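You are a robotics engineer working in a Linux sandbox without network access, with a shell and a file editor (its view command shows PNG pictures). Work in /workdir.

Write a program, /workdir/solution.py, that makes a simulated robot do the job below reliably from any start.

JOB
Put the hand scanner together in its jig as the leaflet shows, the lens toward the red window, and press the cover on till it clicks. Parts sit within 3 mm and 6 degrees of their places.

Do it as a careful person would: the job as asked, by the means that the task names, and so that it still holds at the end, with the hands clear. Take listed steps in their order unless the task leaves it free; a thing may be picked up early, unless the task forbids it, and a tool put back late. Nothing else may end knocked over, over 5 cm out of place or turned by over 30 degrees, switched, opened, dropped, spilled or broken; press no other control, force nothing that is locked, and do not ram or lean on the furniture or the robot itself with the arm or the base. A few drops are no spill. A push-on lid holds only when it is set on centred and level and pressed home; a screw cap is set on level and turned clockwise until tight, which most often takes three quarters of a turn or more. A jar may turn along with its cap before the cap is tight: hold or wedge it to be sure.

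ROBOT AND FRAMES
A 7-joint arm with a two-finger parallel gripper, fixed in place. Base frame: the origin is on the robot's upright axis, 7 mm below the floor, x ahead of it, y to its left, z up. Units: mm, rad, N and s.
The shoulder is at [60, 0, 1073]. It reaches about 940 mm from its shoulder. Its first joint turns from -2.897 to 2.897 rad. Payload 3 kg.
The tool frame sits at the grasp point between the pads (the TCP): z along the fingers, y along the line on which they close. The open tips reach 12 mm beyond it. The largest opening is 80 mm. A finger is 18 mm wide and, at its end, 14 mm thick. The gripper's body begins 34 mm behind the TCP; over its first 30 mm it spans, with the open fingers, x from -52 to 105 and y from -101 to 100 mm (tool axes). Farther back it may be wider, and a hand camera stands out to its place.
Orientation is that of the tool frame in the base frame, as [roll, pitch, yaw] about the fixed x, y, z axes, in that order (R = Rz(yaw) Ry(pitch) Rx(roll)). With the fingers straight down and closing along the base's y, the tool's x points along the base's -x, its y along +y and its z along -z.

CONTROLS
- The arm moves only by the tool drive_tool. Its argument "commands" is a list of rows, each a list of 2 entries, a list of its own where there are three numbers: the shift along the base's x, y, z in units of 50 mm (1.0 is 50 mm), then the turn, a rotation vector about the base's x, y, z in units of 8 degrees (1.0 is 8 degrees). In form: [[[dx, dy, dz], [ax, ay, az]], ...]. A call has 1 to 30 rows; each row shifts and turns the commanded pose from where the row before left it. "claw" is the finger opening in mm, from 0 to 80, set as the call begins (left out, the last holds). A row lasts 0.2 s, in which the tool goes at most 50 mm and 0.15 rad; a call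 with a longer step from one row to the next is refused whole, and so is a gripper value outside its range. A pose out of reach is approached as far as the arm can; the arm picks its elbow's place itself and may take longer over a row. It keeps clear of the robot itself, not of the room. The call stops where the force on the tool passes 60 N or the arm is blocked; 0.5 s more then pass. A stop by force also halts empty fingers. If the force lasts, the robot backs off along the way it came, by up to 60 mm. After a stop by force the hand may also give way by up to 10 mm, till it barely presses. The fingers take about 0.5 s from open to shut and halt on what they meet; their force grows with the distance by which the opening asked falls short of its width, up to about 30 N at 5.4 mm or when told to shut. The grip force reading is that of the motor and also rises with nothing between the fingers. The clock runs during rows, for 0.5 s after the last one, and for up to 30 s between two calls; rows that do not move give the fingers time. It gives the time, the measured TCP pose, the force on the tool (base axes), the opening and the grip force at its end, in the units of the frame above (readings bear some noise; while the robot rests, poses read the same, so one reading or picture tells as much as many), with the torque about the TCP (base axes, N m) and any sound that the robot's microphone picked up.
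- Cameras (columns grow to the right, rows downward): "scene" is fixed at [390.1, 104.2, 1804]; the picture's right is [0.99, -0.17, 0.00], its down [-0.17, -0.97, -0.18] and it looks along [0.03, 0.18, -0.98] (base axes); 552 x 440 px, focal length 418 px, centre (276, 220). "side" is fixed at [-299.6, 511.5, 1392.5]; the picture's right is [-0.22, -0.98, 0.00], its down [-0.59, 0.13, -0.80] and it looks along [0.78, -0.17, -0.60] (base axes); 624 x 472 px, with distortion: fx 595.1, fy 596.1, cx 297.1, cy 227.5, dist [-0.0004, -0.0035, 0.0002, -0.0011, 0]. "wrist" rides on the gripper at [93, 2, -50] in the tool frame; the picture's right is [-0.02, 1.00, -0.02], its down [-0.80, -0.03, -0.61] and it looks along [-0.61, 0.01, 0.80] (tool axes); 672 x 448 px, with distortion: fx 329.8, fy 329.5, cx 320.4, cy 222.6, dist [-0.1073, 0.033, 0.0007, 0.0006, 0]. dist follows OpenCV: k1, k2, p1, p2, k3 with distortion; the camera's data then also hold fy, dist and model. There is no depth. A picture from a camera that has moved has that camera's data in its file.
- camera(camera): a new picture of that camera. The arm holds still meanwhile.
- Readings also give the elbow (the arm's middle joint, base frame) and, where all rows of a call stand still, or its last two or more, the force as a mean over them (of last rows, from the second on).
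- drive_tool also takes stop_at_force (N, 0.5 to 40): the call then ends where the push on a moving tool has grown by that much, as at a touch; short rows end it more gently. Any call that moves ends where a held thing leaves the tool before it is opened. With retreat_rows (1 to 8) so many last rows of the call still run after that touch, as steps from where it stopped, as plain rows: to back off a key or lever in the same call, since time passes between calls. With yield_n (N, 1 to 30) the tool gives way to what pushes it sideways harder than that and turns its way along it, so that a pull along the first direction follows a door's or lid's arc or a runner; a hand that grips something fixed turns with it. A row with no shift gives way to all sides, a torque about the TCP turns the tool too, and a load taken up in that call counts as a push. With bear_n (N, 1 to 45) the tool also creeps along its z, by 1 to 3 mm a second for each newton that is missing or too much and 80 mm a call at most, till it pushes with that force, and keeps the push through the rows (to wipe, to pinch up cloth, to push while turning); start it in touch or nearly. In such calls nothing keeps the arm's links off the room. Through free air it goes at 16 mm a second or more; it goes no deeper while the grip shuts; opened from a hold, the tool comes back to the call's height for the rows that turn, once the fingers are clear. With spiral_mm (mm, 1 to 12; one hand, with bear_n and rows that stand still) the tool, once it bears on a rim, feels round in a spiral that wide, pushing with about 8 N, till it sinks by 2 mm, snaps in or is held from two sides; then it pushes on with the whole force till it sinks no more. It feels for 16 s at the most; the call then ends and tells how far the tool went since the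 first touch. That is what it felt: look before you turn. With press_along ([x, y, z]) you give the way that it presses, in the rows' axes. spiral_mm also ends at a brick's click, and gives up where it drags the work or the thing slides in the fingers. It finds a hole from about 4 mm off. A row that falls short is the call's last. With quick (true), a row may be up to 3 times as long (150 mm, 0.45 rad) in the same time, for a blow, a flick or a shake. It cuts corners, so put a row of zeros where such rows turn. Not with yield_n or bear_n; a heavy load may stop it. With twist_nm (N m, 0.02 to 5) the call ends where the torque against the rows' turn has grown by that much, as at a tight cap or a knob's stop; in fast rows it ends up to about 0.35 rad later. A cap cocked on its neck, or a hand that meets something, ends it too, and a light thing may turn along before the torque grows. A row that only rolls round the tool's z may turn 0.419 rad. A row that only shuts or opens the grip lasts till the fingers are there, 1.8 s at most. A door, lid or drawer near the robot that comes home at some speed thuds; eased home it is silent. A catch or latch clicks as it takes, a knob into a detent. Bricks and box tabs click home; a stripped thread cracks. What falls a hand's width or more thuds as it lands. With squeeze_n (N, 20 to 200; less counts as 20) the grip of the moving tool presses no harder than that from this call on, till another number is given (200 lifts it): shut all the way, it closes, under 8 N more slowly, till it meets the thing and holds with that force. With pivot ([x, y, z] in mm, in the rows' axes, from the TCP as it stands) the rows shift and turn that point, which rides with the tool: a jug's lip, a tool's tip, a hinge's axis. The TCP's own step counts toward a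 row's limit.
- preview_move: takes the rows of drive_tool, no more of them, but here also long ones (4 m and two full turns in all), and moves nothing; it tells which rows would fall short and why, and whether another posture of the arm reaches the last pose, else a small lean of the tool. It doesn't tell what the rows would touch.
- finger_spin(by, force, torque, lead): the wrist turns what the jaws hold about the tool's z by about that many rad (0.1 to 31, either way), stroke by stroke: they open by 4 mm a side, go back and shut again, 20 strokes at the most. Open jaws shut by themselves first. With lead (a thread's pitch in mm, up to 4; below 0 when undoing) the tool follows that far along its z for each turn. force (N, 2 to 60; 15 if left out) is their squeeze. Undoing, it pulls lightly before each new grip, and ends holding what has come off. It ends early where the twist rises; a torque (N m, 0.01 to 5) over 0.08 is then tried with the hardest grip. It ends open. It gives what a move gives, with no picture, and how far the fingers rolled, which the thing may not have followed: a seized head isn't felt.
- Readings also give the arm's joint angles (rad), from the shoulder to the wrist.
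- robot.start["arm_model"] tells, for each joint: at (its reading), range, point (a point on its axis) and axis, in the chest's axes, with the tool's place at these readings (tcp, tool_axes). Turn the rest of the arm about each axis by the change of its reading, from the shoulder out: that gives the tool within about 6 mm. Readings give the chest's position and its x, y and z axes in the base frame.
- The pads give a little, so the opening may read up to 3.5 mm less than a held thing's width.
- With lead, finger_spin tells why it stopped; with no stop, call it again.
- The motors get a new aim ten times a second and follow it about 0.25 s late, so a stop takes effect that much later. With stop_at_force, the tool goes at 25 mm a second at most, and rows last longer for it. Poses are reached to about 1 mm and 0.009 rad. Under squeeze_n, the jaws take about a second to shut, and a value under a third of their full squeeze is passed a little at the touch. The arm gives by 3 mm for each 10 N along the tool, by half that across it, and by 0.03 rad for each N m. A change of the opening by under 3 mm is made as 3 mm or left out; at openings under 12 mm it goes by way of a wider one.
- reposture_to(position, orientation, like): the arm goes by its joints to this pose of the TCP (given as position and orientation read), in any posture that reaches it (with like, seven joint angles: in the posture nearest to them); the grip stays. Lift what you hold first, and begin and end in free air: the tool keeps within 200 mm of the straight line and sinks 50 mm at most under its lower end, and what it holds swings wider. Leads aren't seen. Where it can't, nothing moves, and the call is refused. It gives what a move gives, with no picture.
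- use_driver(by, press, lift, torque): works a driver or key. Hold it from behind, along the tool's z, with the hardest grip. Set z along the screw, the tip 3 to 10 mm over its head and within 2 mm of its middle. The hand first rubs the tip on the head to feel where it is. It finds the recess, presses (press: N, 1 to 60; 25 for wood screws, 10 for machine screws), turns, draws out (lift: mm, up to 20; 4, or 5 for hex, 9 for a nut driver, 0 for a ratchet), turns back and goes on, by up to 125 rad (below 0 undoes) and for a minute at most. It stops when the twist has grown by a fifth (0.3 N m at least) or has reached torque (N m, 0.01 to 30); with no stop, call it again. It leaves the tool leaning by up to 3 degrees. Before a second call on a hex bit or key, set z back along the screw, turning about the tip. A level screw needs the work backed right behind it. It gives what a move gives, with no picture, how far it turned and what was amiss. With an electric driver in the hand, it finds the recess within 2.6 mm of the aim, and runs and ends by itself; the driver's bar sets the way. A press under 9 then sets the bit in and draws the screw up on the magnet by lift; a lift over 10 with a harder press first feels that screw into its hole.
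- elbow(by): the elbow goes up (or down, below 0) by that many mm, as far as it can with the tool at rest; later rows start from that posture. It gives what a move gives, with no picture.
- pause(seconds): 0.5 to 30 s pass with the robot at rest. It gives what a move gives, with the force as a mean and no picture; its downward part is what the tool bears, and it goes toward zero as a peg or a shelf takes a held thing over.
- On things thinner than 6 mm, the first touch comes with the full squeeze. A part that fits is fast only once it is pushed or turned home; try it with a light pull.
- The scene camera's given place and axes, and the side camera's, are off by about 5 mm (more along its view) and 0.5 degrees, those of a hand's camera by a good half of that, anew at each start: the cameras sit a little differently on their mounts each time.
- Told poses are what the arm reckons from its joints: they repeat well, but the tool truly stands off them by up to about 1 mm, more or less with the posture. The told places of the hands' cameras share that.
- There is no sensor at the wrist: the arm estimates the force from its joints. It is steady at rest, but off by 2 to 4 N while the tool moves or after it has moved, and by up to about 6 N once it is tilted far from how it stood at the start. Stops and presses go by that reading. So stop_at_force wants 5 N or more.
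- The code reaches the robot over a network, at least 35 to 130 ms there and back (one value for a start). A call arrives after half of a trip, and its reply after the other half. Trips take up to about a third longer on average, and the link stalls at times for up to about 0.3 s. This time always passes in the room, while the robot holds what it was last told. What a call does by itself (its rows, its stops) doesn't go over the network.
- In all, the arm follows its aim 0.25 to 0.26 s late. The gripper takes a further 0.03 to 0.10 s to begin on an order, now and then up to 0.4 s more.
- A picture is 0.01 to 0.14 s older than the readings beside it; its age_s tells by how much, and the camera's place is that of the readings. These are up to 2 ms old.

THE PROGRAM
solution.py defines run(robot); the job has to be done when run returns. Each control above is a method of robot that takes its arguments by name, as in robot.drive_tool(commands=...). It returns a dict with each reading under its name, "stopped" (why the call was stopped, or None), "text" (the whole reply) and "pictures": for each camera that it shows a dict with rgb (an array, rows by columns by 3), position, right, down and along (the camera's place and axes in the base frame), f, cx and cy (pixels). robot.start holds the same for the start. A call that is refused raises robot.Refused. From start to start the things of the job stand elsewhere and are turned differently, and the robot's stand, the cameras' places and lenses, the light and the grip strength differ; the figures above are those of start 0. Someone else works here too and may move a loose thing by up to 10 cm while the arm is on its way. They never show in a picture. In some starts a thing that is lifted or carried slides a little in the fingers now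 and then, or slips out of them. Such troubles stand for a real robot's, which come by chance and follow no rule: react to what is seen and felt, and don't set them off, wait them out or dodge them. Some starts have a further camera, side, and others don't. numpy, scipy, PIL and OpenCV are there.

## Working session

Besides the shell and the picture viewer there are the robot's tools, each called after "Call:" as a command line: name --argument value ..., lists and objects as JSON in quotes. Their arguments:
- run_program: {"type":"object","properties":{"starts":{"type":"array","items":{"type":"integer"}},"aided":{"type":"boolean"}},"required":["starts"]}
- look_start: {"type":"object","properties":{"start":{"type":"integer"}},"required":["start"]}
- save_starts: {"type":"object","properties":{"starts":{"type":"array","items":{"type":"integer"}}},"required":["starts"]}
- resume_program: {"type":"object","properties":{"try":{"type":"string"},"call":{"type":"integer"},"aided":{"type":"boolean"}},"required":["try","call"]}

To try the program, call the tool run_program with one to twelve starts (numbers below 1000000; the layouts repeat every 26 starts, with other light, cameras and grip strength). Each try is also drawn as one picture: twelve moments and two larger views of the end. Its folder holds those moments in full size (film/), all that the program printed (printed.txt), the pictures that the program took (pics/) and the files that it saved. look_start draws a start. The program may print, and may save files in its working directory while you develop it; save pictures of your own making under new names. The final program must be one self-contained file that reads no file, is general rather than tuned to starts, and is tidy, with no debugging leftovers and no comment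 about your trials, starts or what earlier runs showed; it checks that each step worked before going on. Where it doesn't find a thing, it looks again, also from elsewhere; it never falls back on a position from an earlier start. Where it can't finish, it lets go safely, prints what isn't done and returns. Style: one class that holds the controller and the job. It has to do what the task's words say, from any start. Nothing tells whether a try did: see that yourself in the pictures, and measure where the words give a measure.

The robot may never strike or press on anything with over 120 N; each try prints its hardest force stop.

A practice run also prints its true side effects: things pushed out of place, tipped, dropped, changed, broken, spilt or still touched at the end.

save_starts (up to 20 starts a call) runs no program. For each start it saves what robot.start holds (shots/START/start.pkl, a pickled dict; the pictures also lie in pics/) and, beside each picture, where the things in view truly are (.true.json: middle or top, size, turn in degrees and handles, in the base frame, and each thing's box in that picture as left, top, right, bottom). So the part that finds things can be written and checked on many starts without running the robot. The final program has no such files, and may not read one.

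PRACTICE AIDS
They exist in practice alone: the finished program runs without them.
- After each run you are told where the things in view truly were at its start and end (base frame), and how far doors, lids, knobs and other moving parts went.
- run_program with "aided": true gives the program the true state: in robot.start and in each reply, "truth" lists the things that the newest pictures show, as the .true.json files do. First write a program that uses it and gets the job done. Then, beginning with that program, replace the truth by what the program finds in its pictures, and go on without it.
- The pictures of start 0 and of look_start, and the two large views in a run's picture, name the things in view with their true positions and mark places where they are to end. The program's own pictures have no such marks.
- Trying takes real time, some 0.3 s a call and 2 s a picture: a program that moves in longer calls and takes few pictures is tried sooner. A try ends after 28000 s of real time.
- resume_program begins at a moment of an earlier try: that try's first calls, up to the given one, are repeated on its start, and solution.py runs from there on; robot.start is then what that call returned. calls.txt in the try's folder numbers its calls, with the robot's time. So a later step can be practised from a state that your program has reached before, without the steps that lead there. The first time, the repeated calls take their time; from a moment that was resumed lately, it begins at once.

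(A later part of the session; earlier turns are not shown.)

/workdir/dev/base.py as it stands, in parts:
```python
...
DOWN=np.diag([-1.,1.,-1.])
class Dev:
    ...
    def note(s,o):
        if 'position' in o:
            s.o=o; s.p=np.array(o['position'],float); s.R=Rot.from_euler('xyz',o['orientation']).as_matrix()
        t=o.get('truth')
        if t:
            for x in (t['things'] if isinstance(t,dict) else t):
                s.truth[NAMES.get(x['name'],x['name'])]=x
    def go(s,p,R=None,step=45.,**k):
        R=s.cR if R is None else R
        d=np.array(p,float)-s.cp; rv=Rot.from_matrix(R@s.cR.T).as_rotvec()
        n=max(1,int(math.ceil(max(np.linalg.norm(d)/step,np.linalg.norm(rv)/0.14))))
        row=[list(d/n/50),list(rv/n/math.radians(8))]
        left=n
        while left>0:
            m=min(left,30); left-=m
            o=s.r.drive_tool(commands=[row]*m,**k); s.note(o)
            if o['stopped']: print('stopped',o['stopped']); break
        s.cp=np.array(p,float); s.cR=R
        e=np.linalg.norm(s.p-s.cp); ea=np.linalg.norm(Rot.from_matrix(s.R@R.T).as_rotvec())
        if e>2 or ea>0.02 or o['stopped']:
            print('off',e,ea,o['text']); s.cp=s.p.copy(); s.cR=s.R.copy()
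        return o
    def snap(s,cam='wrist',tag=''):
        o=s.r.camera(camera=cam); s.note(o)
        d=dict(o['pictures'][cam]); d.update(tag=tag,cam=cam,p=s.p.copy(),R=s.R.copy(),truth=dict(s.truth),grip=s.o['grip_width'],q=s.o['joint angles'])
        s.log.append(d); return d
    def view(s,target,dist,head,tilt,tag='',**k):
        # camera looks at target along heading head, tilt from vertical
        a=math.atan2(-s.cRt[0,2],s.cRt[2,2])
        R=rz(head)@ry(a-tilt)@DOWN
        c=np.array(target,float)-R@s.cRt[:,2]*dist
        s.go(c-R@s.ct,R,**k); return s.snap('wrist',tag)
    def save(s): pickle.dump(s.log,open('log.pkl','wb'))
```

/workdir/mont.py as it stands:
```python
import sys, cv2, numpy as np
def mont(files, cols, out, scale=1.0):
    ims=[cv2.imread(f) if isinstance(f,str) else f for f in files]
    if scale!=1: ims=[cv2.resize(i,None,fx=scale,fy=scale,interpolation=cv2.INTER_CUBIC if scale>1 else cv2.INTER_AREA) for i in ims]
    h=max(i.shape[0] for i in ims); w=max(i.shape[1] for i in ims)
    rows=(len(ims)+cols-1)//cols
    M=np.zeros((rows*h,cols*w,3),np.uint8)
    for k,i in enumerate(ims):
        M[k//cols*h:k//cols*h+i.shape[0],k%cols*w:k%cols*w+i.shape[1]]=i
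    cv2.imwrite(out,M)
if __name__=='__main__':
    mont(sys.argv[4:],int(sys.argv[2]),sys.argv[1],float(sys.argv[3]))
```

Call:
run_program --starts '[22]' --aided true

```text
start 22: the program ran to its end; ended at 134 s after 123 calls; force stops 0; side effects: none; picture: runs/005_start22/film.png
truly, at the start (base frame, mm): lower scanner shell middle [351.0, 544.0, 750.0], turned -25.0 degrees; silver scan module middle [781.0, 286.0, 753.0], turned -58.0 degrees; blue battery pack middle [388.0, 731.0, 754.0], turned -2.0 degrees; red scanner window middle [694.0, 228.0, 759.0], turned 52.0 degrees; green circuit board middle [862.0, 300.0, 743.0], turned 25.0 degrees; teal scanner trigger middle [238.0, 682.0, 747.0], turned 84.0 degrees; scanner cover middle [613.0, 338.0, 747.0], turned -164.0 degrees; button tin middle [738.0, -144.0, 743.0], turned -4.0 degrees; shoelace pack middle [838.0, 51.0, 744.0], turned 76.0 degrees; brown order box inner wall middle [861.0, -78.0, 735.0], turned to -0.0 degrees (shut 90.0, open 0.0); brown order box right front ear middle [827.0, -210.0, 735.0], turned to -0.0 degrees (shut 90.0, open 0.0); brown order box wall top middle [883.0, -97.0, 735.0], turned to -0.0 degrees (shut 90.0, open 0.0); brown order box front wall middle [906.0, -116.0, 735.0], turned to -0.0 degrees (shut 90.0, open 0.0)
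truly, at the end (base frame, mm): lower scanner shell middle [351.0, 544.0, 750.0], turned -25.0 degrees; silver scan module middle [781.0, 286.0, 753.0], turned -58.0 degrees; blue battery pack middle [388.0, 731.0, 754.0], turned -2.0 degrees; red scanner window middle [694.0, 228.0, 759.0], turned 52.0 degrees; green circuit board middle [862.0, 300.0, 743.0], turned 25.0 degrees; teal scanner trigger middle [238.0, 682.0, 747.0], turned 84.0 degrees; scanner cover middle [613.0, 338.0, 747.0], turned -164.0 degrees; shoelace pack middle [838.0, 51.0, 744.0], turned 76.0 degrees; scanner leaflet middle [611.0, 599.0, 881.0], turned -40.0 degrees; brown order box inner wall middle [861.0, -78.0, 735.0], turned to -0.0 degrees (shut 90.0, open 0.0); light switch rocker middle [850.0, 467.0, 1187.0], turned to 7.0 degrees (shut -7.0, open 7.0); brown order box left front ear middle [986.0, -23.0, 735.0], turned to -0.0 degrees (shut 90.0, open 0.0); brown order box wall top middle [883.0, -97.0, 735.0], turned to -0.0 degrees (shut 90.0, open 0.0); button tin middle [738.0, -144.0, 743.0], turned -4.0 degrees; brown order box front wall middle [906.0, -116.0, 735.0], turned to -0.0 degrees (shut 90.0, open 0.0)
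truly, parts that move: brown order box inner wall turns from 90 (shut) to 0 (open) degrees: -0 at the start, -0 to -0 on the way, -0 at the end; brown order box right front ear turns from 90 (shut) to 0 (open) degrees: -0 at the start, -0 to -0 on the way, -0 at the end; brown order box wall top turns from 90 (shut) to 0 (open) degrees: -0 at the start, -0 to -0 on the way, -0 at the end; brown order box front wall turns from 90 (shut) to 0 (open) degrees: -0 at the start, -0 to -0 on the way, -0 at the end; light switch rocker turns from -7 (shut) to 7 (open) degrees: 7 at the start, 7 to 7 on the way, 7 at the end; brown order box left front ear turns from 90 (shut) to 0 (open) degrees: -0 at the start, -0 to -0 on the way, -0 at the end
)
joints allow a turn about the tool's z of: [2.094, -3.665]
the wrist leant on something, up to 5 N
chest position: [0.1, -0.2, 1072.9]
chest axes: [[1.0, 0.0, 0.0], [0.0, 1.0, 0.0001], [0.0, -0.0001, 1.0]]
off 13.918120935184144 0.08666274782654725 time_s: 69.7
position: [644.1, 345.1, 857.5]
orientation: [3.135, -0.565, -2.589]
contact_force: [-3.4, -2.6, -2.8]
moment: [0.48, -0.28, 0.01]
grip_width: 80.0
gripper_force: 0.0
joint angles: [0.6, 1.19, -0.166, 0.688, 0.134, 1.836, -0.059]
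elbow: [335.0, 171.9, 1115.2]
out of reach, approached as far as the arm can: row 5 (row 5: the arm is stretched; short by 13.0 mm and 0.087 rad)
joints allow a turn about the tool's z of: [2.269, -3.665]
chest position: [0.1, -0.1, 1072.9]
chest axes: [[1.0, 0.0, 0.0], [0.0, 1.0, 0.0], [0.0, 0.0, 1.0]]
off 2.299413614843555 0.0027742812300224286 time_s: 80.7
position: [633.1, 322.3, 848.8]
orientation: [3.141, -0.004, -1.194]
contact_force: [-2.6, -0.5, -0.5]
moment: [0.04, -0.33, -0.01]
grip_width: 80.0
gripper_force: 0.1
joint angles: [0.579, 0.616, -0.073, 1.785, 0.058, 0.744, -1.47]
elbow: [272.0, 132.0, 1283.0]
joints allow a turn about the tool's z of: [4.014, -2.618]
chest position: [0.2, -0.1, 1072.9]
chest axes: [[1.0, 0.0, -0.0001], [0.0, 1.0, 0.0], [0.0001, 0.0, 1.0]]
off 28.913736844414778 0.16872278064542154 time_s: 92.6
position: [717.4, 228.1, 843.8]
orientation: [-3.133, -0.483, -2.796]
contact_force: [-1.7, -2.2, -0.1]
moment: [0.37, -0.22, -0.09]
grip_width: 80.0
gripper_force: 0.0
joint angles: [0.464, 1.215, -0.316, 0.696, 0.258, 1.744, -0.091]
elbow: [361.1, 121.9, 1110.1]
out of reach, approached as far as the arm can: row 4 (row 4: the arm is stretched; short by 6.0 mm and 0.035 rad)
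joints allow a turn about the tool's z of: [2.269, -3.665]
chest position: [-0.0, -0.2, 1072.9]
chest axes: [[1.0, -0.0001, 0.0001], [0.0001, 1.0, 0.0001], [-0.0001, -0.0001, 1.0]]
off 47.19146562497195 0.1645017433617039 time_s: 115.3
position: [773.9, 279.6, 862.8]
orientation: [3.14, -0.187, -2.763]
contact_force: [-2.3, -0.1, -0.8]
moment: [0.33, -0.36, 0.04]
grip_width: 80.0
gripper_force: 0.0
joint angles: [0.471, 1.293, -0.332, 0.511, 0.314, 1.552, -0.07]
elbow: [362.0, 124.0, 1085.0]
out of reach, approached as far as the arm can: row 2 (row 2: the arm is stretched; short by 15.0 mm and 0.052 rad)
joints allow a turn about the tool's z of: [2.094, -3.665]
chest position: [0.1, -0.2, 1072.9]
chest axes: [[1.0, -0.0001, 0.0], [0.0001, 1.0, 0.0], [0.0, 0.0, 1.0]]
```

Call:
save_starts --starts '[26,27,48,52,1000,999999]'

```text
shots/26: start.pkl, pics/000_scene.true.json, pics/000_wrist.true.json, pics/000_side.true.json
shots/27: start.pkl, pics/000_scene.true.json, pics/000_wrist.true.json, pics/000_side.true.json
shots/48: start.pkl, pics/000_scene.true.json, pics/000_wrist.true.json, pics/000_side.true.json
shots/52: start.pkl, pics/000_scene.true.json, pics/000_wrist.true.json, pics/000_side.true.json
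shots/1000: start.pkl, pics/000_scene.true.json, pics/000_wrist.true.json, pics/000_side.true.json
shots/999999: start.pkl, pics/000_scene.true.json, pics/000_wrist.true.json, pics/000_side.true.json
```

```bash
cd /workdir; grep -B12 -A1 "leant" runs/005_start22/printed.txt | grep -E "position|orient|leant|joint ang"; python3 -c "
import json
for s in [0,26,52,1,27,22,48,12,1000,13,999999]:
    t=json.load(open(f'shots/{s}/pics/000_wrist.true.json'))
    print(s,[([int(v) for v in x['centre']],int(x['size'][1]),x['yaw']) for x in t['things'][:4]])
"
cat > dev/an.py <<'E'
import pickle, numpy as np, cv2, sys, math, glob
sys.path.insert(0,'/workdir')
from mont import mont
from scipy.spatial.transform import Rotation as Rot
def rz(a): return Rot.from_euler('z',a).as_matrix()
def load(run): return pickle.load(open(glob.glob(f'/workdir/runs/{run}*/log.pkl')[0],'rb'))
def bgr(d): return np.ascontiguousarray(d['rgb'][:,:,::-1])
def proj(d,P):
    Rm=np.array([d['right'],d['down'],d['along']]); q=(np.asarray(P,float)-d['position'])@Rm.T
    x=q[...,0]/q[...,2]; y=q[...,1]/q[...,2]
    k1,k2,p1,p2,k3=d.get('dist',[0]*5); r=x*x+y*y; g=1+k1*r+k2*r*r+k3*r**3
    return np.stack([d['f']*(x*g+2*p1*x*y+p2*(r+2*x*x))+d['cx'], d.get('fy',d['f'])*(y*g+p1*(r+2*y*y)+2*p2*x*y)+d['cy']],-1)
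def gam(im,g=0.55): return (255*(im/255.)**g).astype(np.uint8)
E
python3 -c "
import sys; sys.path.insert(0,'dev')
from an import *
L=load('005')
print([(i,d['tag']) for i,d in enumerate(L)])
mont([gam(bgr(d)[::-1,::-1][40:420,150:530],.8) for d in L if d['tag']=='leaf'],3,'v/a.png',1.7)
"
```

```text
position: [408.3, 600.5, 812.7]
orientation: [-3.134, -0.511, -2.021]
joint angles: [1.072, 1.368, -0.051, 0.466, 0.009, 1.819, -0.073]
the wrist leant on something, up to 5 N
chest position: [0.1, -0.2, 1072.9]
0 [([388, 549, 761], 160, 58.0), ([321, 704, 764], 24, 120.0), ([209, 621, 764], 61, 11.0), ([694, 178, 769], 35, 50.0)]
26 [([388, 549, 761], 160, 58.0), ([321, 704, 764], 24, 120.0), ([209, 621, 764], 61, 11.0), ([694, 178, 769], 35, 50.0)]
52 [([388, 549, 761], 160, 58.0), ([321, 704, 764], 24, 120.0), ([209, 621, 764], 61, 11.0), ([694, 178, 769], 35, 50.0)]
1 [([501, 381, 750], 185, -47.0), ([49, 628, 753], 28, 83.0), ([261, 788, 753], 71, -75.0), ([543, 252, 758], 41, 64.0)]
27 [([501, 381, 750], 185, -47.0), ([49, 628, 753], 28, 83.0), ([261, 788, 753], 71, -75.0), ([543, 252, 758], 41, 64.0)]
22 [([351, 544, 750], 185, -25.0), ([781, 286, 753], 28, -58.0), ([388, 731, 754], 71, -2.0), ([694, 228, 759], 41, 52.0)]
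48 [([351, 544, 750], 185, -25.0), ([781, 286, 753], 28, -58.0), ([388, 731, 754], 71, -2.0), ([694, 227, 759], 41, 52.0)]
12 [([311, 560, 756], 168, -29.0), ([203, 735, 758], 25, 0.0), ([289, 808, 759], 65, 140.0), ([581, 200, 763], 37, 53.0)]
1000 [([311, 560, 756], 168, -29.0), ([203, 736, 758], 25, 0.0), ([289, 808, 759], 65, 140.0), ([581, 201, 763], 37, 54.0)]
13 [([237, 621, 751], 167, -24.0), ([656, 480, 753], 25, 40.0), ([116, 728, 754], 64, -95.0), ([623, 382, 758], 37, 47.0)]
999999 [([237, 621, 751], 167, -24.0), ([656, 480, 753], 25, 40.0), ([116, 728, 754], 64, -95.0), ([623, 382, 758], 37, 47.0)]
[(0, 'all'), (1, 'leaf'), (2, 'leaf'), (3, 'leaf'), (4, 'leaf'), (5, 'leaf'), (6, 'leaf'), (7, 'trigger'), (8, 'trigger'), (9, 'trigger'), (10, 'trigger'), (11, 'trigger'), (12, 'trigger'), (13, 'trigger'), (14, 'trigger'), (15, 'trigger'), (16, 'shell'), (17, 'shell'), (18, 'shell'), (19, 'shell'), (20, 'shell'), (21, 'shell'), (22, 'shell'), (23, 'shell'), (24, 'shell'), (25, 'shell'), (26, 'shell'), (27, 'shell'), (28, 'shell'), (29, 'cover'), (30, 'cover'), (31, 'cover'), (32, 'cover'), (33, 'cover'), (34, 'cover'), (35, 'cover'), (36, 'cover'), (37, 'cover'), (38, 'window'), (39, 'window'), (40, 'window'), (41, 'window'), (42, 'window'), (43, 'window'), (44, 'window'), (45, 'window'), (46, 'window'), (47, 'module'), (48, 'module'), (49, 'module'), (50, 'module'), (51, 'module'), (52, 'module'), (53, 'module'), (54, 'module'), (55, 'module')]
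```

View /workdir/v/a.png

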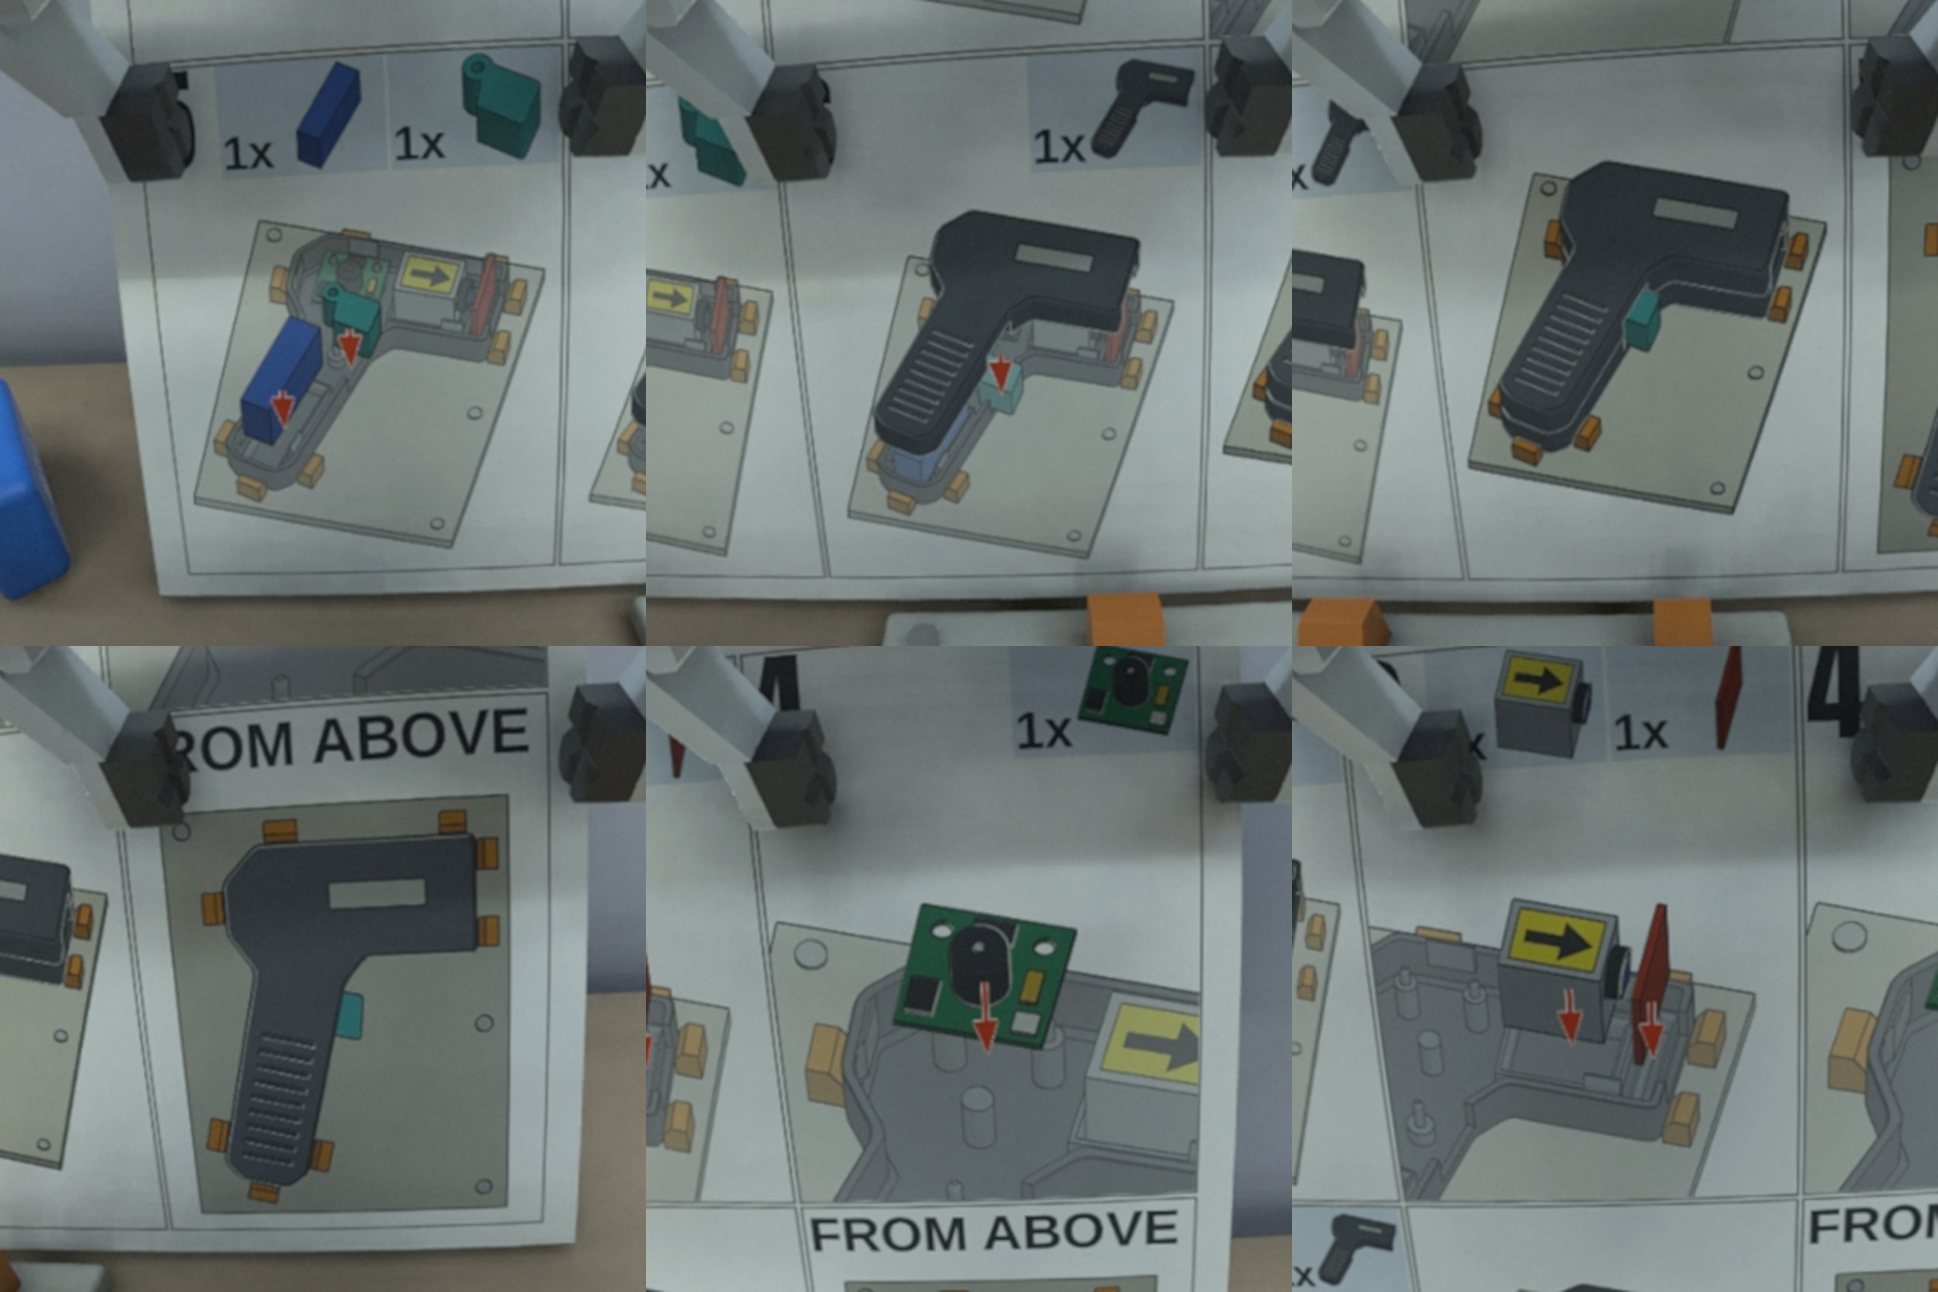

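```bash
cd /workdir; python3 -c "
import sys; sys.path.insert(0,'dev')
from an import *
L=load('005')
mont([gam(bgr(L[i])[::-1,::-1][20:448,100:580],.55) for i in (16,17,19,21,22,26)],3,'v/a.png',1.35)
mont([gam(bgr(L[i])[::-1,::-1][155:295,275:415],.7) for i in (7,8,9,10,12,13,38,39,40,41,43,44,47,48,49,50,52,53)],6,'v/b.png',2.2)
"
```

```text
(no output)
```

View /workdir/v/a.png

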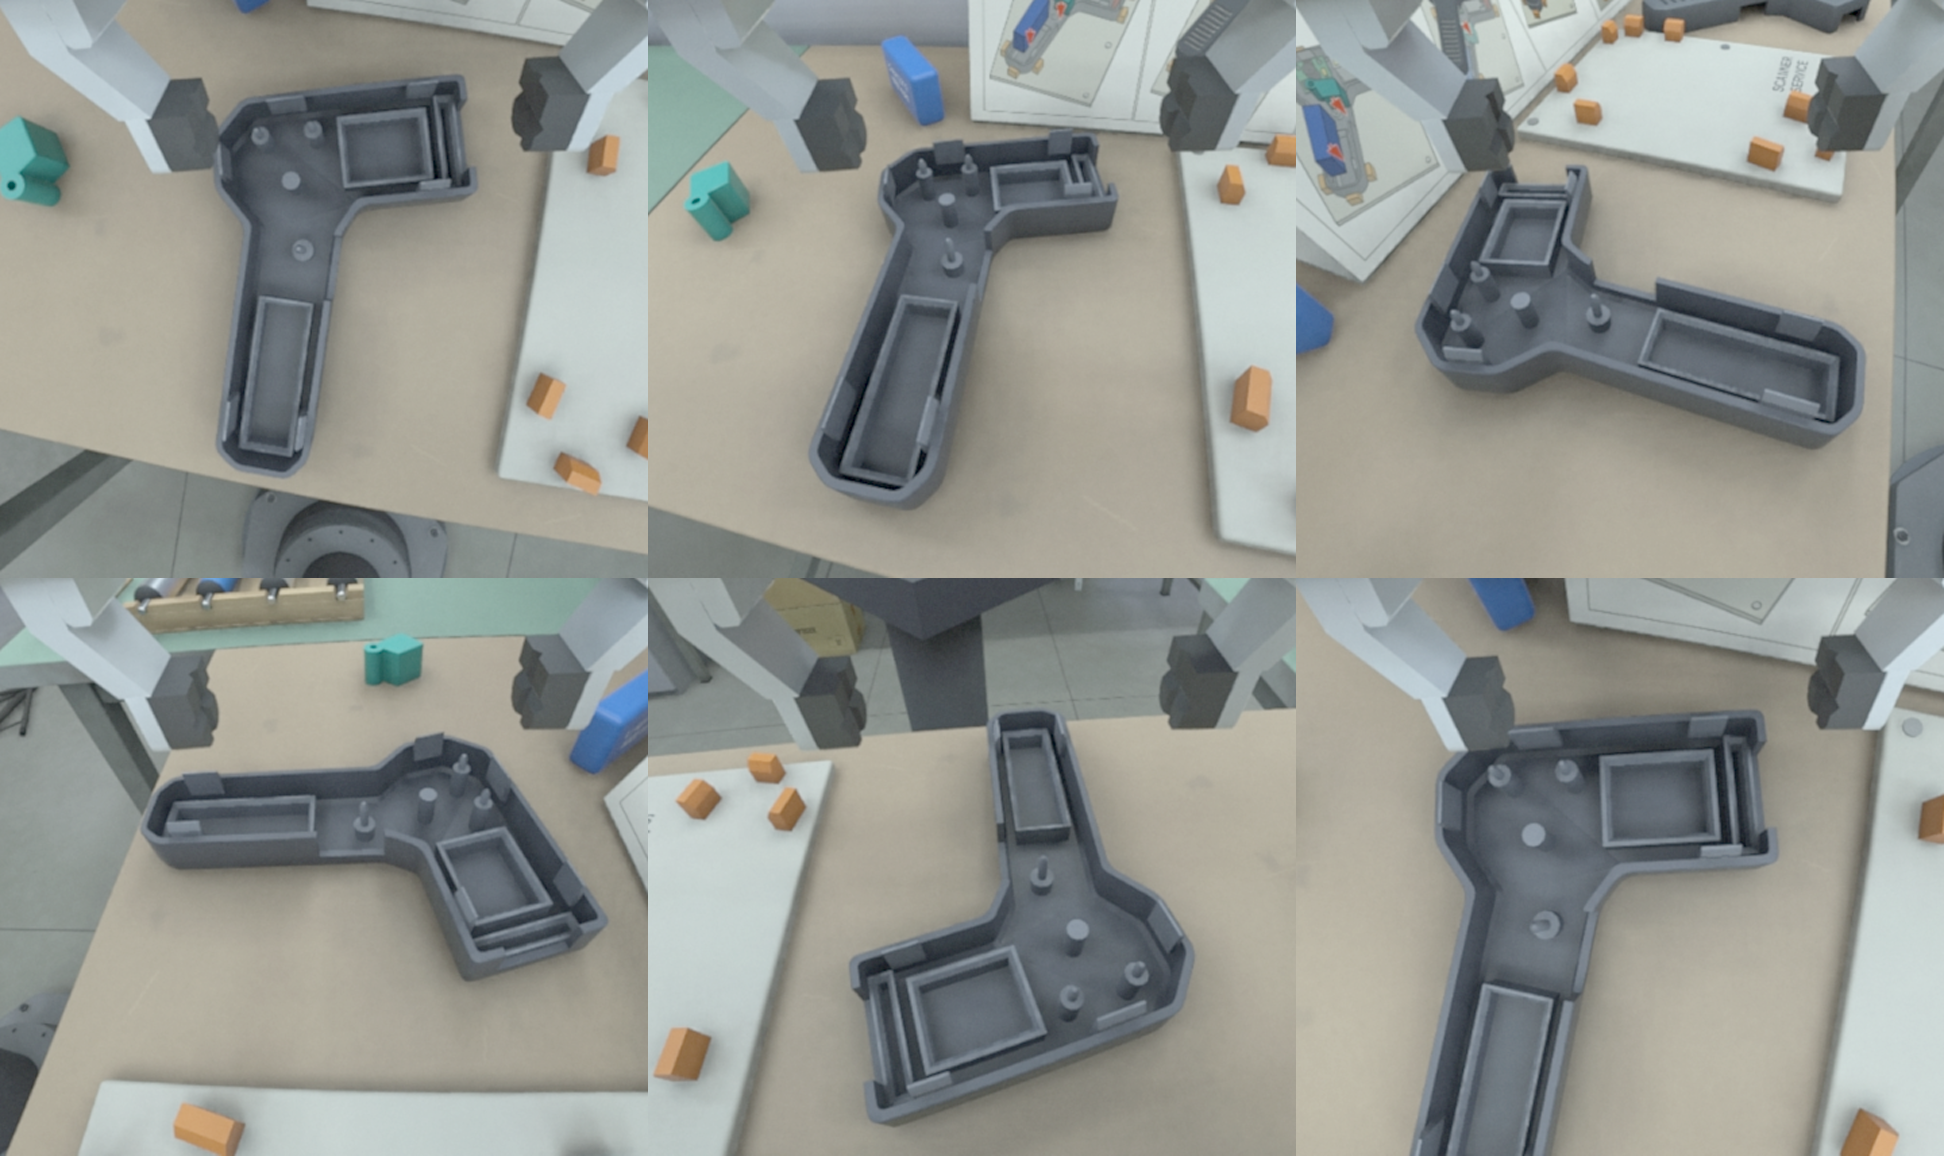

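View /workdir/v/b.png

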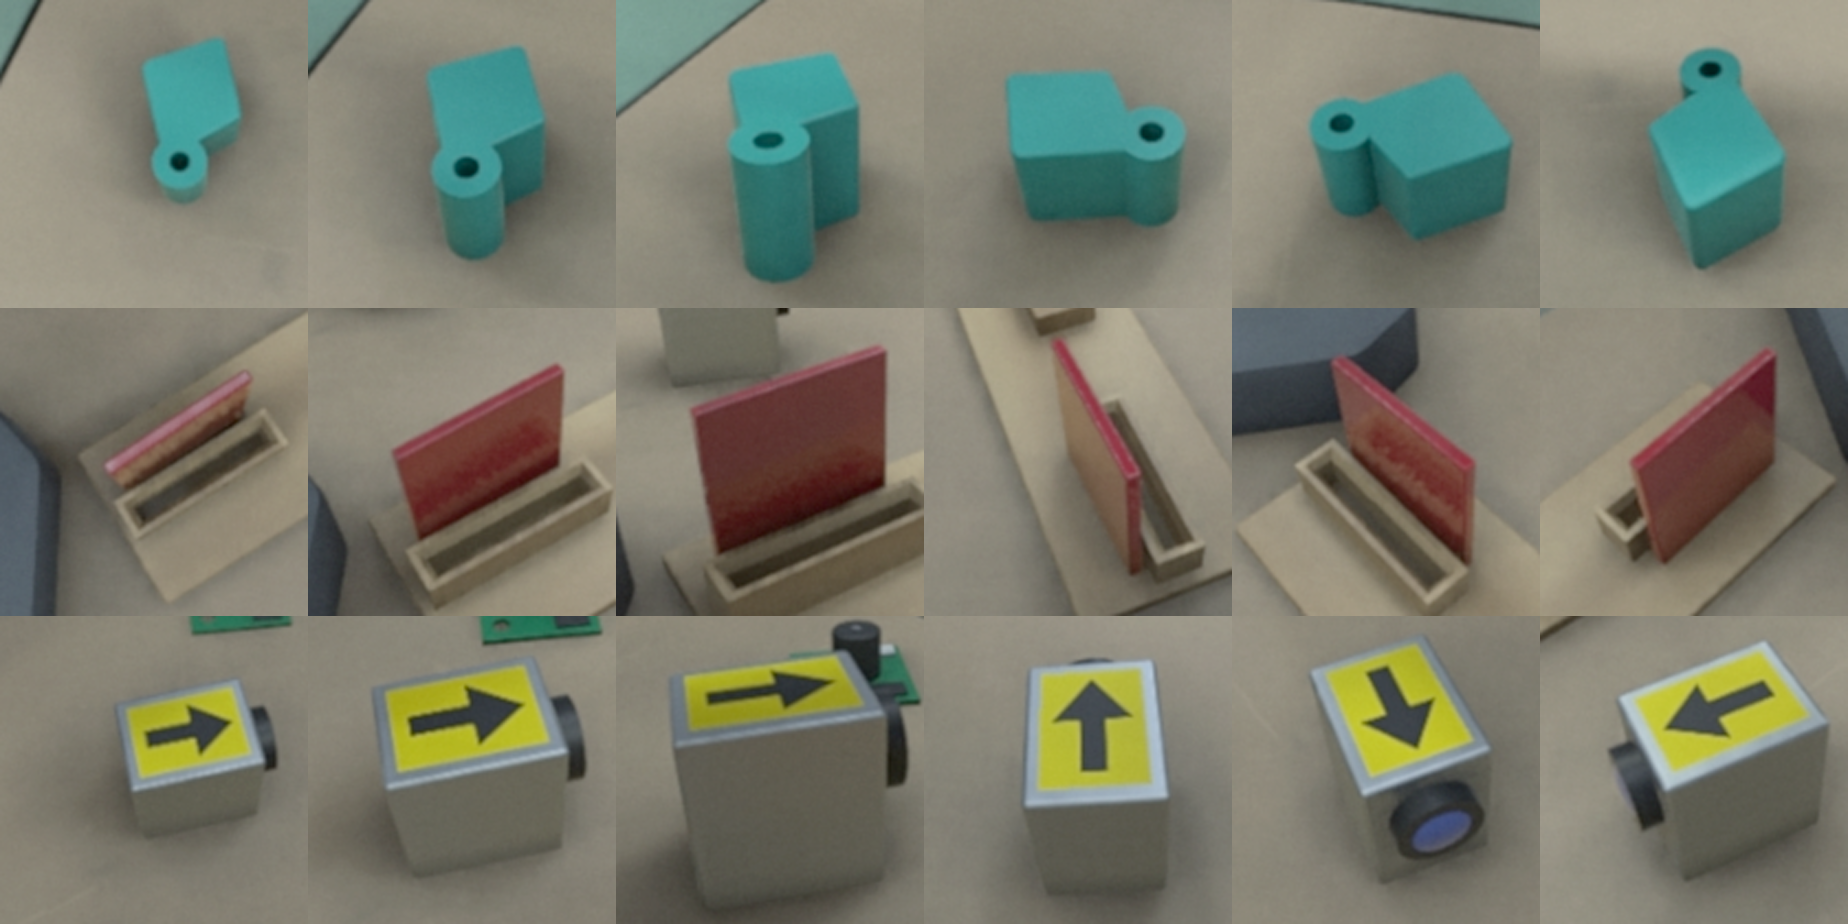

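```bash
cd /workdir; cat >> dev/an.py <<'E'
def Kd(d): return np.array([[d['f'],0,d['cx']],[0,d.get('fy',d['f']),d['cy']],[0,0,1.]]), np.array(d.get('dist',[0]*5),float)
def corr(d,h):
    e=dict(d); Rc=np.array([d['right'],d['down'],d['along']]).T
    e['position']=d['position']+Rc@h[:3]; R2=Rc@Rot.from_rotvec(h[3:6]).as_matrix()
    e['right'],e['down'],e['along']=R2.T; return e
def rays(d,uv):
    K,D=Kd(d); n=cv2.undistortPointsIter(np.asarray(uv,float).reshape(-1,1,2),K,D,None,None,(3,30,1e-9)).reshape(-1,2)
    r=np.c_[n,np.ones(len(n))]; return r/np.linalg.norm(r,axis=1,keepdims=True)
def ortho(d,o,R,xr,yr,z,res):
    xs=np.arange(xr[0],xr[1],res); ys=np.arange(yr[1],yr[0],-res)
    X,Y=np.meshgrid(xs,ys); P=np.stack([X,Y,np.full_like(X,z)],-1)@R.T+o
    uv=proj(d,P).astype(np.float32)
    return cv2.remap(bgr(d),uv[...,0],uv[...,1],cv2.INTER_CUBIC)
def grid(im,xr,yr,res,step=10):
    im=im.copy()
    for x in range(int(math.ceil(xr[0]/step)*step),int(xr[1]),step):
        for y in range(int(math.ceil(yr[0]/step)*step),int(yr[1]),step):
            cv2.drawMarker(im,(int(round((x-xr[0])/res)),int(round((yr[1]-y)/res))),(0,0,255),cv2.MARKER_CROSS,5)
        cv2.putText(im,str(x),(int((x-xr[0])/res)-10,12),0,.4,(0,0,200))
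    for y in range(int(math.ceil(yr[0]/step)*step),int(yr[1]),step): cv2.putText(im,str(y),(0,int((yr[1]-y)/res)+4),0,.4,(0,0,200))
    return im
E
cat > dev/ba.py <<'E'
from an import *
from scipy.optimize import least_squares
def calib(L,verbose=True):
    sift=cv2.SIFT_create(contrastThreshold=0.02); F=[]
    for d in L:
        m=np.full(d['rgb'].shape[:2],255,np.uint8); m[290:]=0
        k,de=sift.detectAndCompute(cv2.cvtColor(d['rgb'],cv2.COLOR_RGB2GRAY),m); F.append((rays(d,np.array([p.pt for p in k])-0.25),de))
    I=[];J=[];A=[];B=[]
    bf=cv2.BFMatcher()
    for i in range(len(L)):
        for j in range(i):
            for m,n in bf.knnMatch(F[i][1],F[j][1],k=2):
                if m.distance<0.7*n.distance: I.append(i);J.append(j);A.append(F[i][0][m.queryIdx]);B.append(F[j][0][m.trainIdx])
    I,J,A,B=map(np.array,(I,J,A,B))
    C=np.array([d['position'] for d in L]); R=np.array([np.array([d['right'],d['down'],d['along']]).T for d in L])
    def res(h):
        c=C+R@h[:3]; r=R@Rot.from_rotvec(h[3:6]).as_matrix()
        a=np.einsum('nij,nj->ni',r[I],A); b=np.einsum('nij,nj->ni',r[J],B); t=c[J]-c[I]
        n1=np.cross(t,a); n2=np.cross(t,b)
        return 330*(n1*b).sum(1)/np.sqrt((n1**2).sum(1)+(n2**2).sum(1)+1e-9)
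    r=res(np.zeros(6)); ok=(abs(r)<12)&(np.linalg.norm(C[I]-C[J],axis=1)>15); I,J,A,B=I[ok],J[ok],A[ok],B[ok]
    h=np.zeros(6)
    for fs in (3,1,.4):
        s=least_squares(res,h,loss='cauchy',f_scale=fs,x_scale=[1,1,1,.003,.003,.003]); h=s.x
    if verbose: print(len(I),np.median(abs(r[ok])),np.median(abs(res(h))),h[:3],np.degrees(h[3:]), np.sqrt(np.diag(np.linalg.inv(s.jac.T@s.jac)))*.4)
    return h
if __name__=='__main__':
    L=[d for d in load(sys.argv[1]) if d['cam']=='wrist']; h=calib(L); np.save(f'/workdir/dev/h{sys.argv[1]}.npy',h)
    calib(L[::2]); calib(L[1::2])
E
cd dev; time python3 ba.py 005; python3 -c "
from an import *
L=load('005'); h=np.load('h005.npy')
o=np.array([351,544,733.6]); R=rz(math.radians(-25))
xr=(-80,80);yr=(-100,100)
mont([grid(gam(ortho(corr(L[i],h),o,R,xr,yr,z,0.17),.5),xr,yr,0.17) for i,z in ((16,22),(27,22))],2,'../v/a.png')
"
```

```text
7532 1.3763997482878696 0.5349139088211712 [ 1.67808697  3.41159714 -3.75893165] [-0.23014409 -0.04598252 -0.09016781] [3.45405969e-02 5.34281164e-02 5.01624124e-02 2.06621287e-04
 1.56099288e-04 9.79690893e-05]
1486 1.7555940030809123 0.7577914588997454 [ 1.62312885  3.2078985  -3.56632055] [-0.26334239 -0.04806567 -0.06967918] [0.07318398 0.12160612 0.12579626 0.00045734 0.00033187 0.00023327]
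1668 1.721984943575031 0.6227151011240213 [ 1.77207531  3.37980496 -3.62951132] [-0.21589898 -0.02939002 -0.14281242] [0.07089216 0.12099234 0.13521604 0.00038016 0.00029878 0.00022394]
real	0m7.711s
user	0m10.876s
sys	0m0.838s
```

View /workdir/v/a.png

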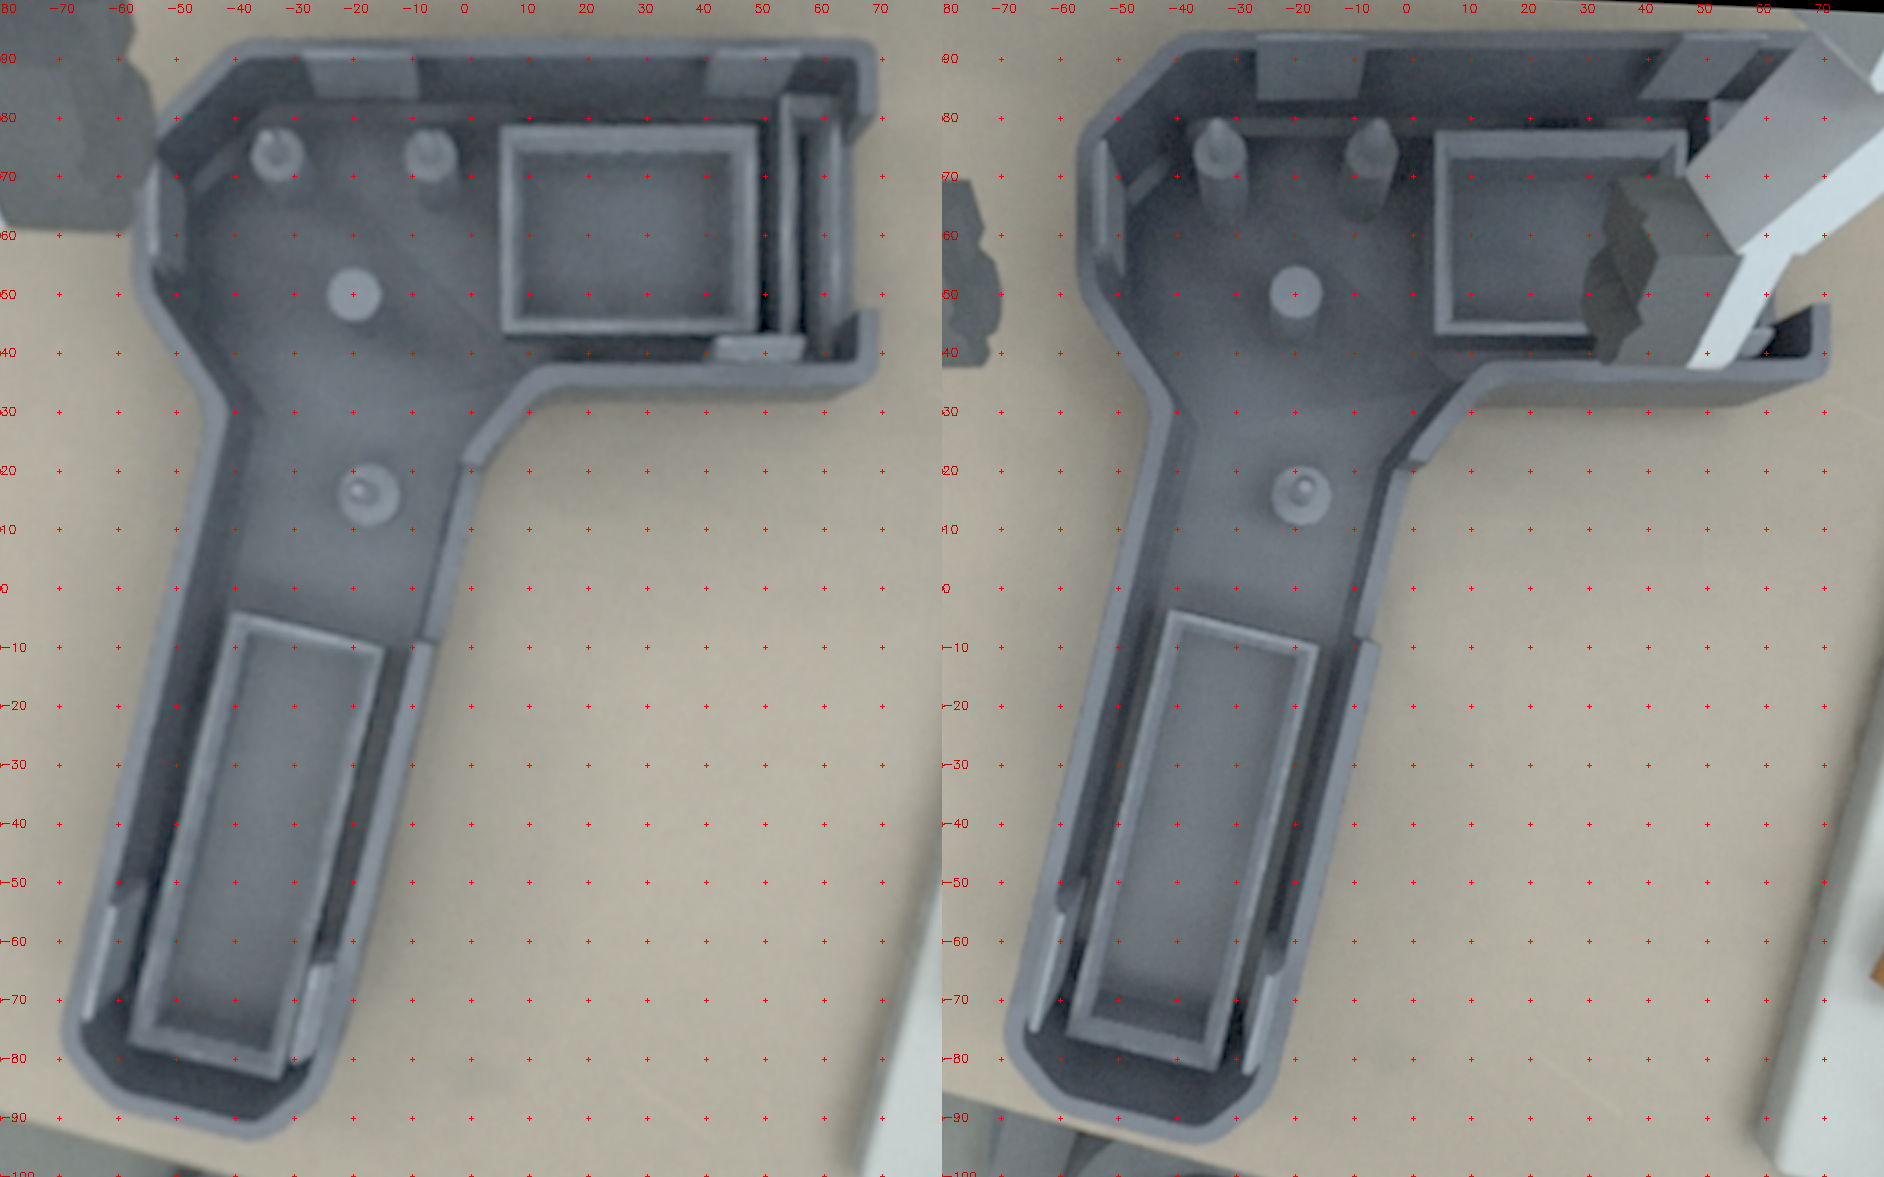

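```bash
cd /workdir; sed -i "s/print('off',e,ea,o\['text'\])/print('off',round(e,1),round(ea,3),[l for l in o['text'].split(chr(10)) if ':' not in l or 'reach' in l])/; s/if e>2 or/if e>3 or/" dev/base.py; cat > dev/e3.py <<'E'
def run(robot):
    s=Dev(robot)
    try:
        s.go([400,250,1000],rz(0.8)@DOWN)
        s.view([490,420,740],400,0.8,0.4,'all')
        L=s.truth['leaflet']; h=math.radians(L['yaw']+90)
        u=np.array([math.sin(h),-math.cos(h),0]); v=np.array([math.cos(h),math.sin(h),0])
        Lc=np.array(L['centre']); J=Lc-v*195; J[2]=750; s.truth['jig']={'centre':J}
        for n in ['battery','jig','board']:
            c=np.array(s.truth[n]['centre']); az=math.atan2(c[1],c[0]-60)
            s.go(s.cp*[1,1,0]+[0,0,900]-v*30); s.go([c[0]*.95,c[1]*.95,900],rz(az)@DOWN)
            big=n in('jig',)
            for dh,t,d in ((0,0.2,240 if big else 150),(0,0.65,210 if big else 140),(0,1.0,200 if big else 130),(-1.4,0.65,200 if big else 140),(0,0.65,220),(1.4,0.65,200 if big else 140),(2.9,0.65,200 if big else 140),(1.4,0.65,220),(0,0.65,220)):
                s.view(c,d,az+dh,t,n)
        s.view(J,200,h,0.65,'f')
        for w in (60,45,30,20,10,0):
            s.note(robot.drive_tool(commands=[[[0,0,0],[0,0,0]]]*2,claw=w)); s.snap('wrist','f'); print(s.o['grip_width'])
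    finally: s.save()
E
cat dev/base.py dev/e3.py > solution.py
```

```text
(no output)
```

Call:
run_program --starts '[10]' --aided true

```text
start 10: the program ran to its end; ended at 87 s after 77 calls; force stops 0; side effects: none; picture: runs/007_start10/film.png
truly, at the start (base frame, mm): lower scanner shell middle [338.0, 529.0, 758.0], turned 164.0 degrees; silver scan module middle [787.0, 170.0, 761.0], turned 172.0 degrees; blue battery pack middle [230.0, 638.0, 762.0], turned 32.0 degrees; red scanner window middle [659.0, 185.0, 767.0], turned 48.0 degrees; green circuit board middle [715.0, 74.0, 751.0], turned 137.0 degrees; teal scanner trigger middle [241.0, 724.0, 755.0], turned -33.0 degrees; scanner cover middle [603.0, 283.0, 755.0], turned 130.0 degrees; scanner leaflet middle [627.0, 550.0, 892.0], turned -44.0 degrees
truly, at the end (base frame, mm): lower scanner shell middle [338.0, 529.0, 758.0], turned 164.0 degrees; silver scan module middle [787.0, 170.0, 761.0], turned 172.0 degrees; blue battery pack middle [230.0, 638.0, 762.0], turned 32.0 degrees; red scanner window middle [659.0, 185.0, 767.0], turned 48.0 degrees; green circuit board middle [715.0, 74.0, 751.0], turned 137.0 degrees; teal scanner trigger middle [241.0, 724.0, 755.0], turned -33.0 degrees; scanner cover middle [603.0, 283.0, 755.0], turned 130.0 degrees; scanner leaflet middle [627.0, 550.0, 892.0], turned -44.0 degrees
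truly, parts that move: light switch rocker turns from -7 (shut) to 7 (open) degrees: 7 at the start, 7 to 7 on the way, 7 at the end; brown order box inner wall turns from 90 (shut) to 0 (open) degrees: -0 at the start, -0 to -0 on the way, -0 at the end; brown order box wall top turns from 90 (shut) to 0 (open) degrees: -0 at the start, -0 to -0 on the way, -0 at the end; brown order box front wall turns from 90 (shut) to 0 (open) degrees: -0 at the start, -0 to -0 on the way, -0 at the end; brown order box left front ear turns from 90 (shut) to 0 (open) degrees: -0 at the start, -0 to -0 on the way, -0 at the end; brown order box right front ear turns from 90 (shut) to 0 (open) degrees: -0 at the start, -0 to -0 on the way, -0 at the end; brown order box left side turns from 90 (shut) to 0 (open) degrees: 0 at the start, 0 to 0 on the way, 0 at the end
59.9
45.0
30.1
20.0
10.1
0.0
```

```bash
cd /workdir/dev; python3 ba.py 006; python3 -c "
from an import *
L=load('006'); h=np.load('h006.npy')
print([(i,d['tag']) for i,d in enumerate(L)])
mont([gam(bgr(L[i])[::-1,::-1][145:305,265:425],.7) for i in (1,2,3,4,6,7,19,20,21,22,24,25)],6,'../v/b.png',2)
mont([gam(bgr(L[i])[::-1,::-1],.7) for i in (10,13,16,30,32,34)],3,'../v/a.png',.9)
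"
```

```text
Traceback (most recent call last):
  File "/workdir/dev/ba.py", line 28, in <module>
    L=[d for d in load(sys.argv[1]) if d['cam']=='wrist']; h=calib(L); np.save(f'/workdir/dev/h{sys.argv[1]}.npy',h)
                  ~~~~^^^^^^^^^^^^^
  File "/workdir/dev/an.py", line 6, in load
    def load(run): return pickle.load(open(glob.glob(f'/workdir/runs/{run}*/log.pkl')[0],'rb'))
                                           ~~~~~~~~~~~~~~~~~~~~~~~~~~~~~~~~~~~~~~~~~~^^^
IndexError: list index out of range
Traceback (most recent call last):
  File "<string>", line 3, in <module>
    L=load('006'); h=np.load('h006.npy')
  File "/workdir/dev/an.py", line 6, in load
    def load(run): return pickle.load(open(glob.glob(f'/workdir/runs/{run}*/log.pkl')[0],'rb'))
                                           ~~~~~~~~~~~~~~~~~~~~~~~~~~~~~~~~~~~~~~~~~~^^^
IndexError: list index out of range
```

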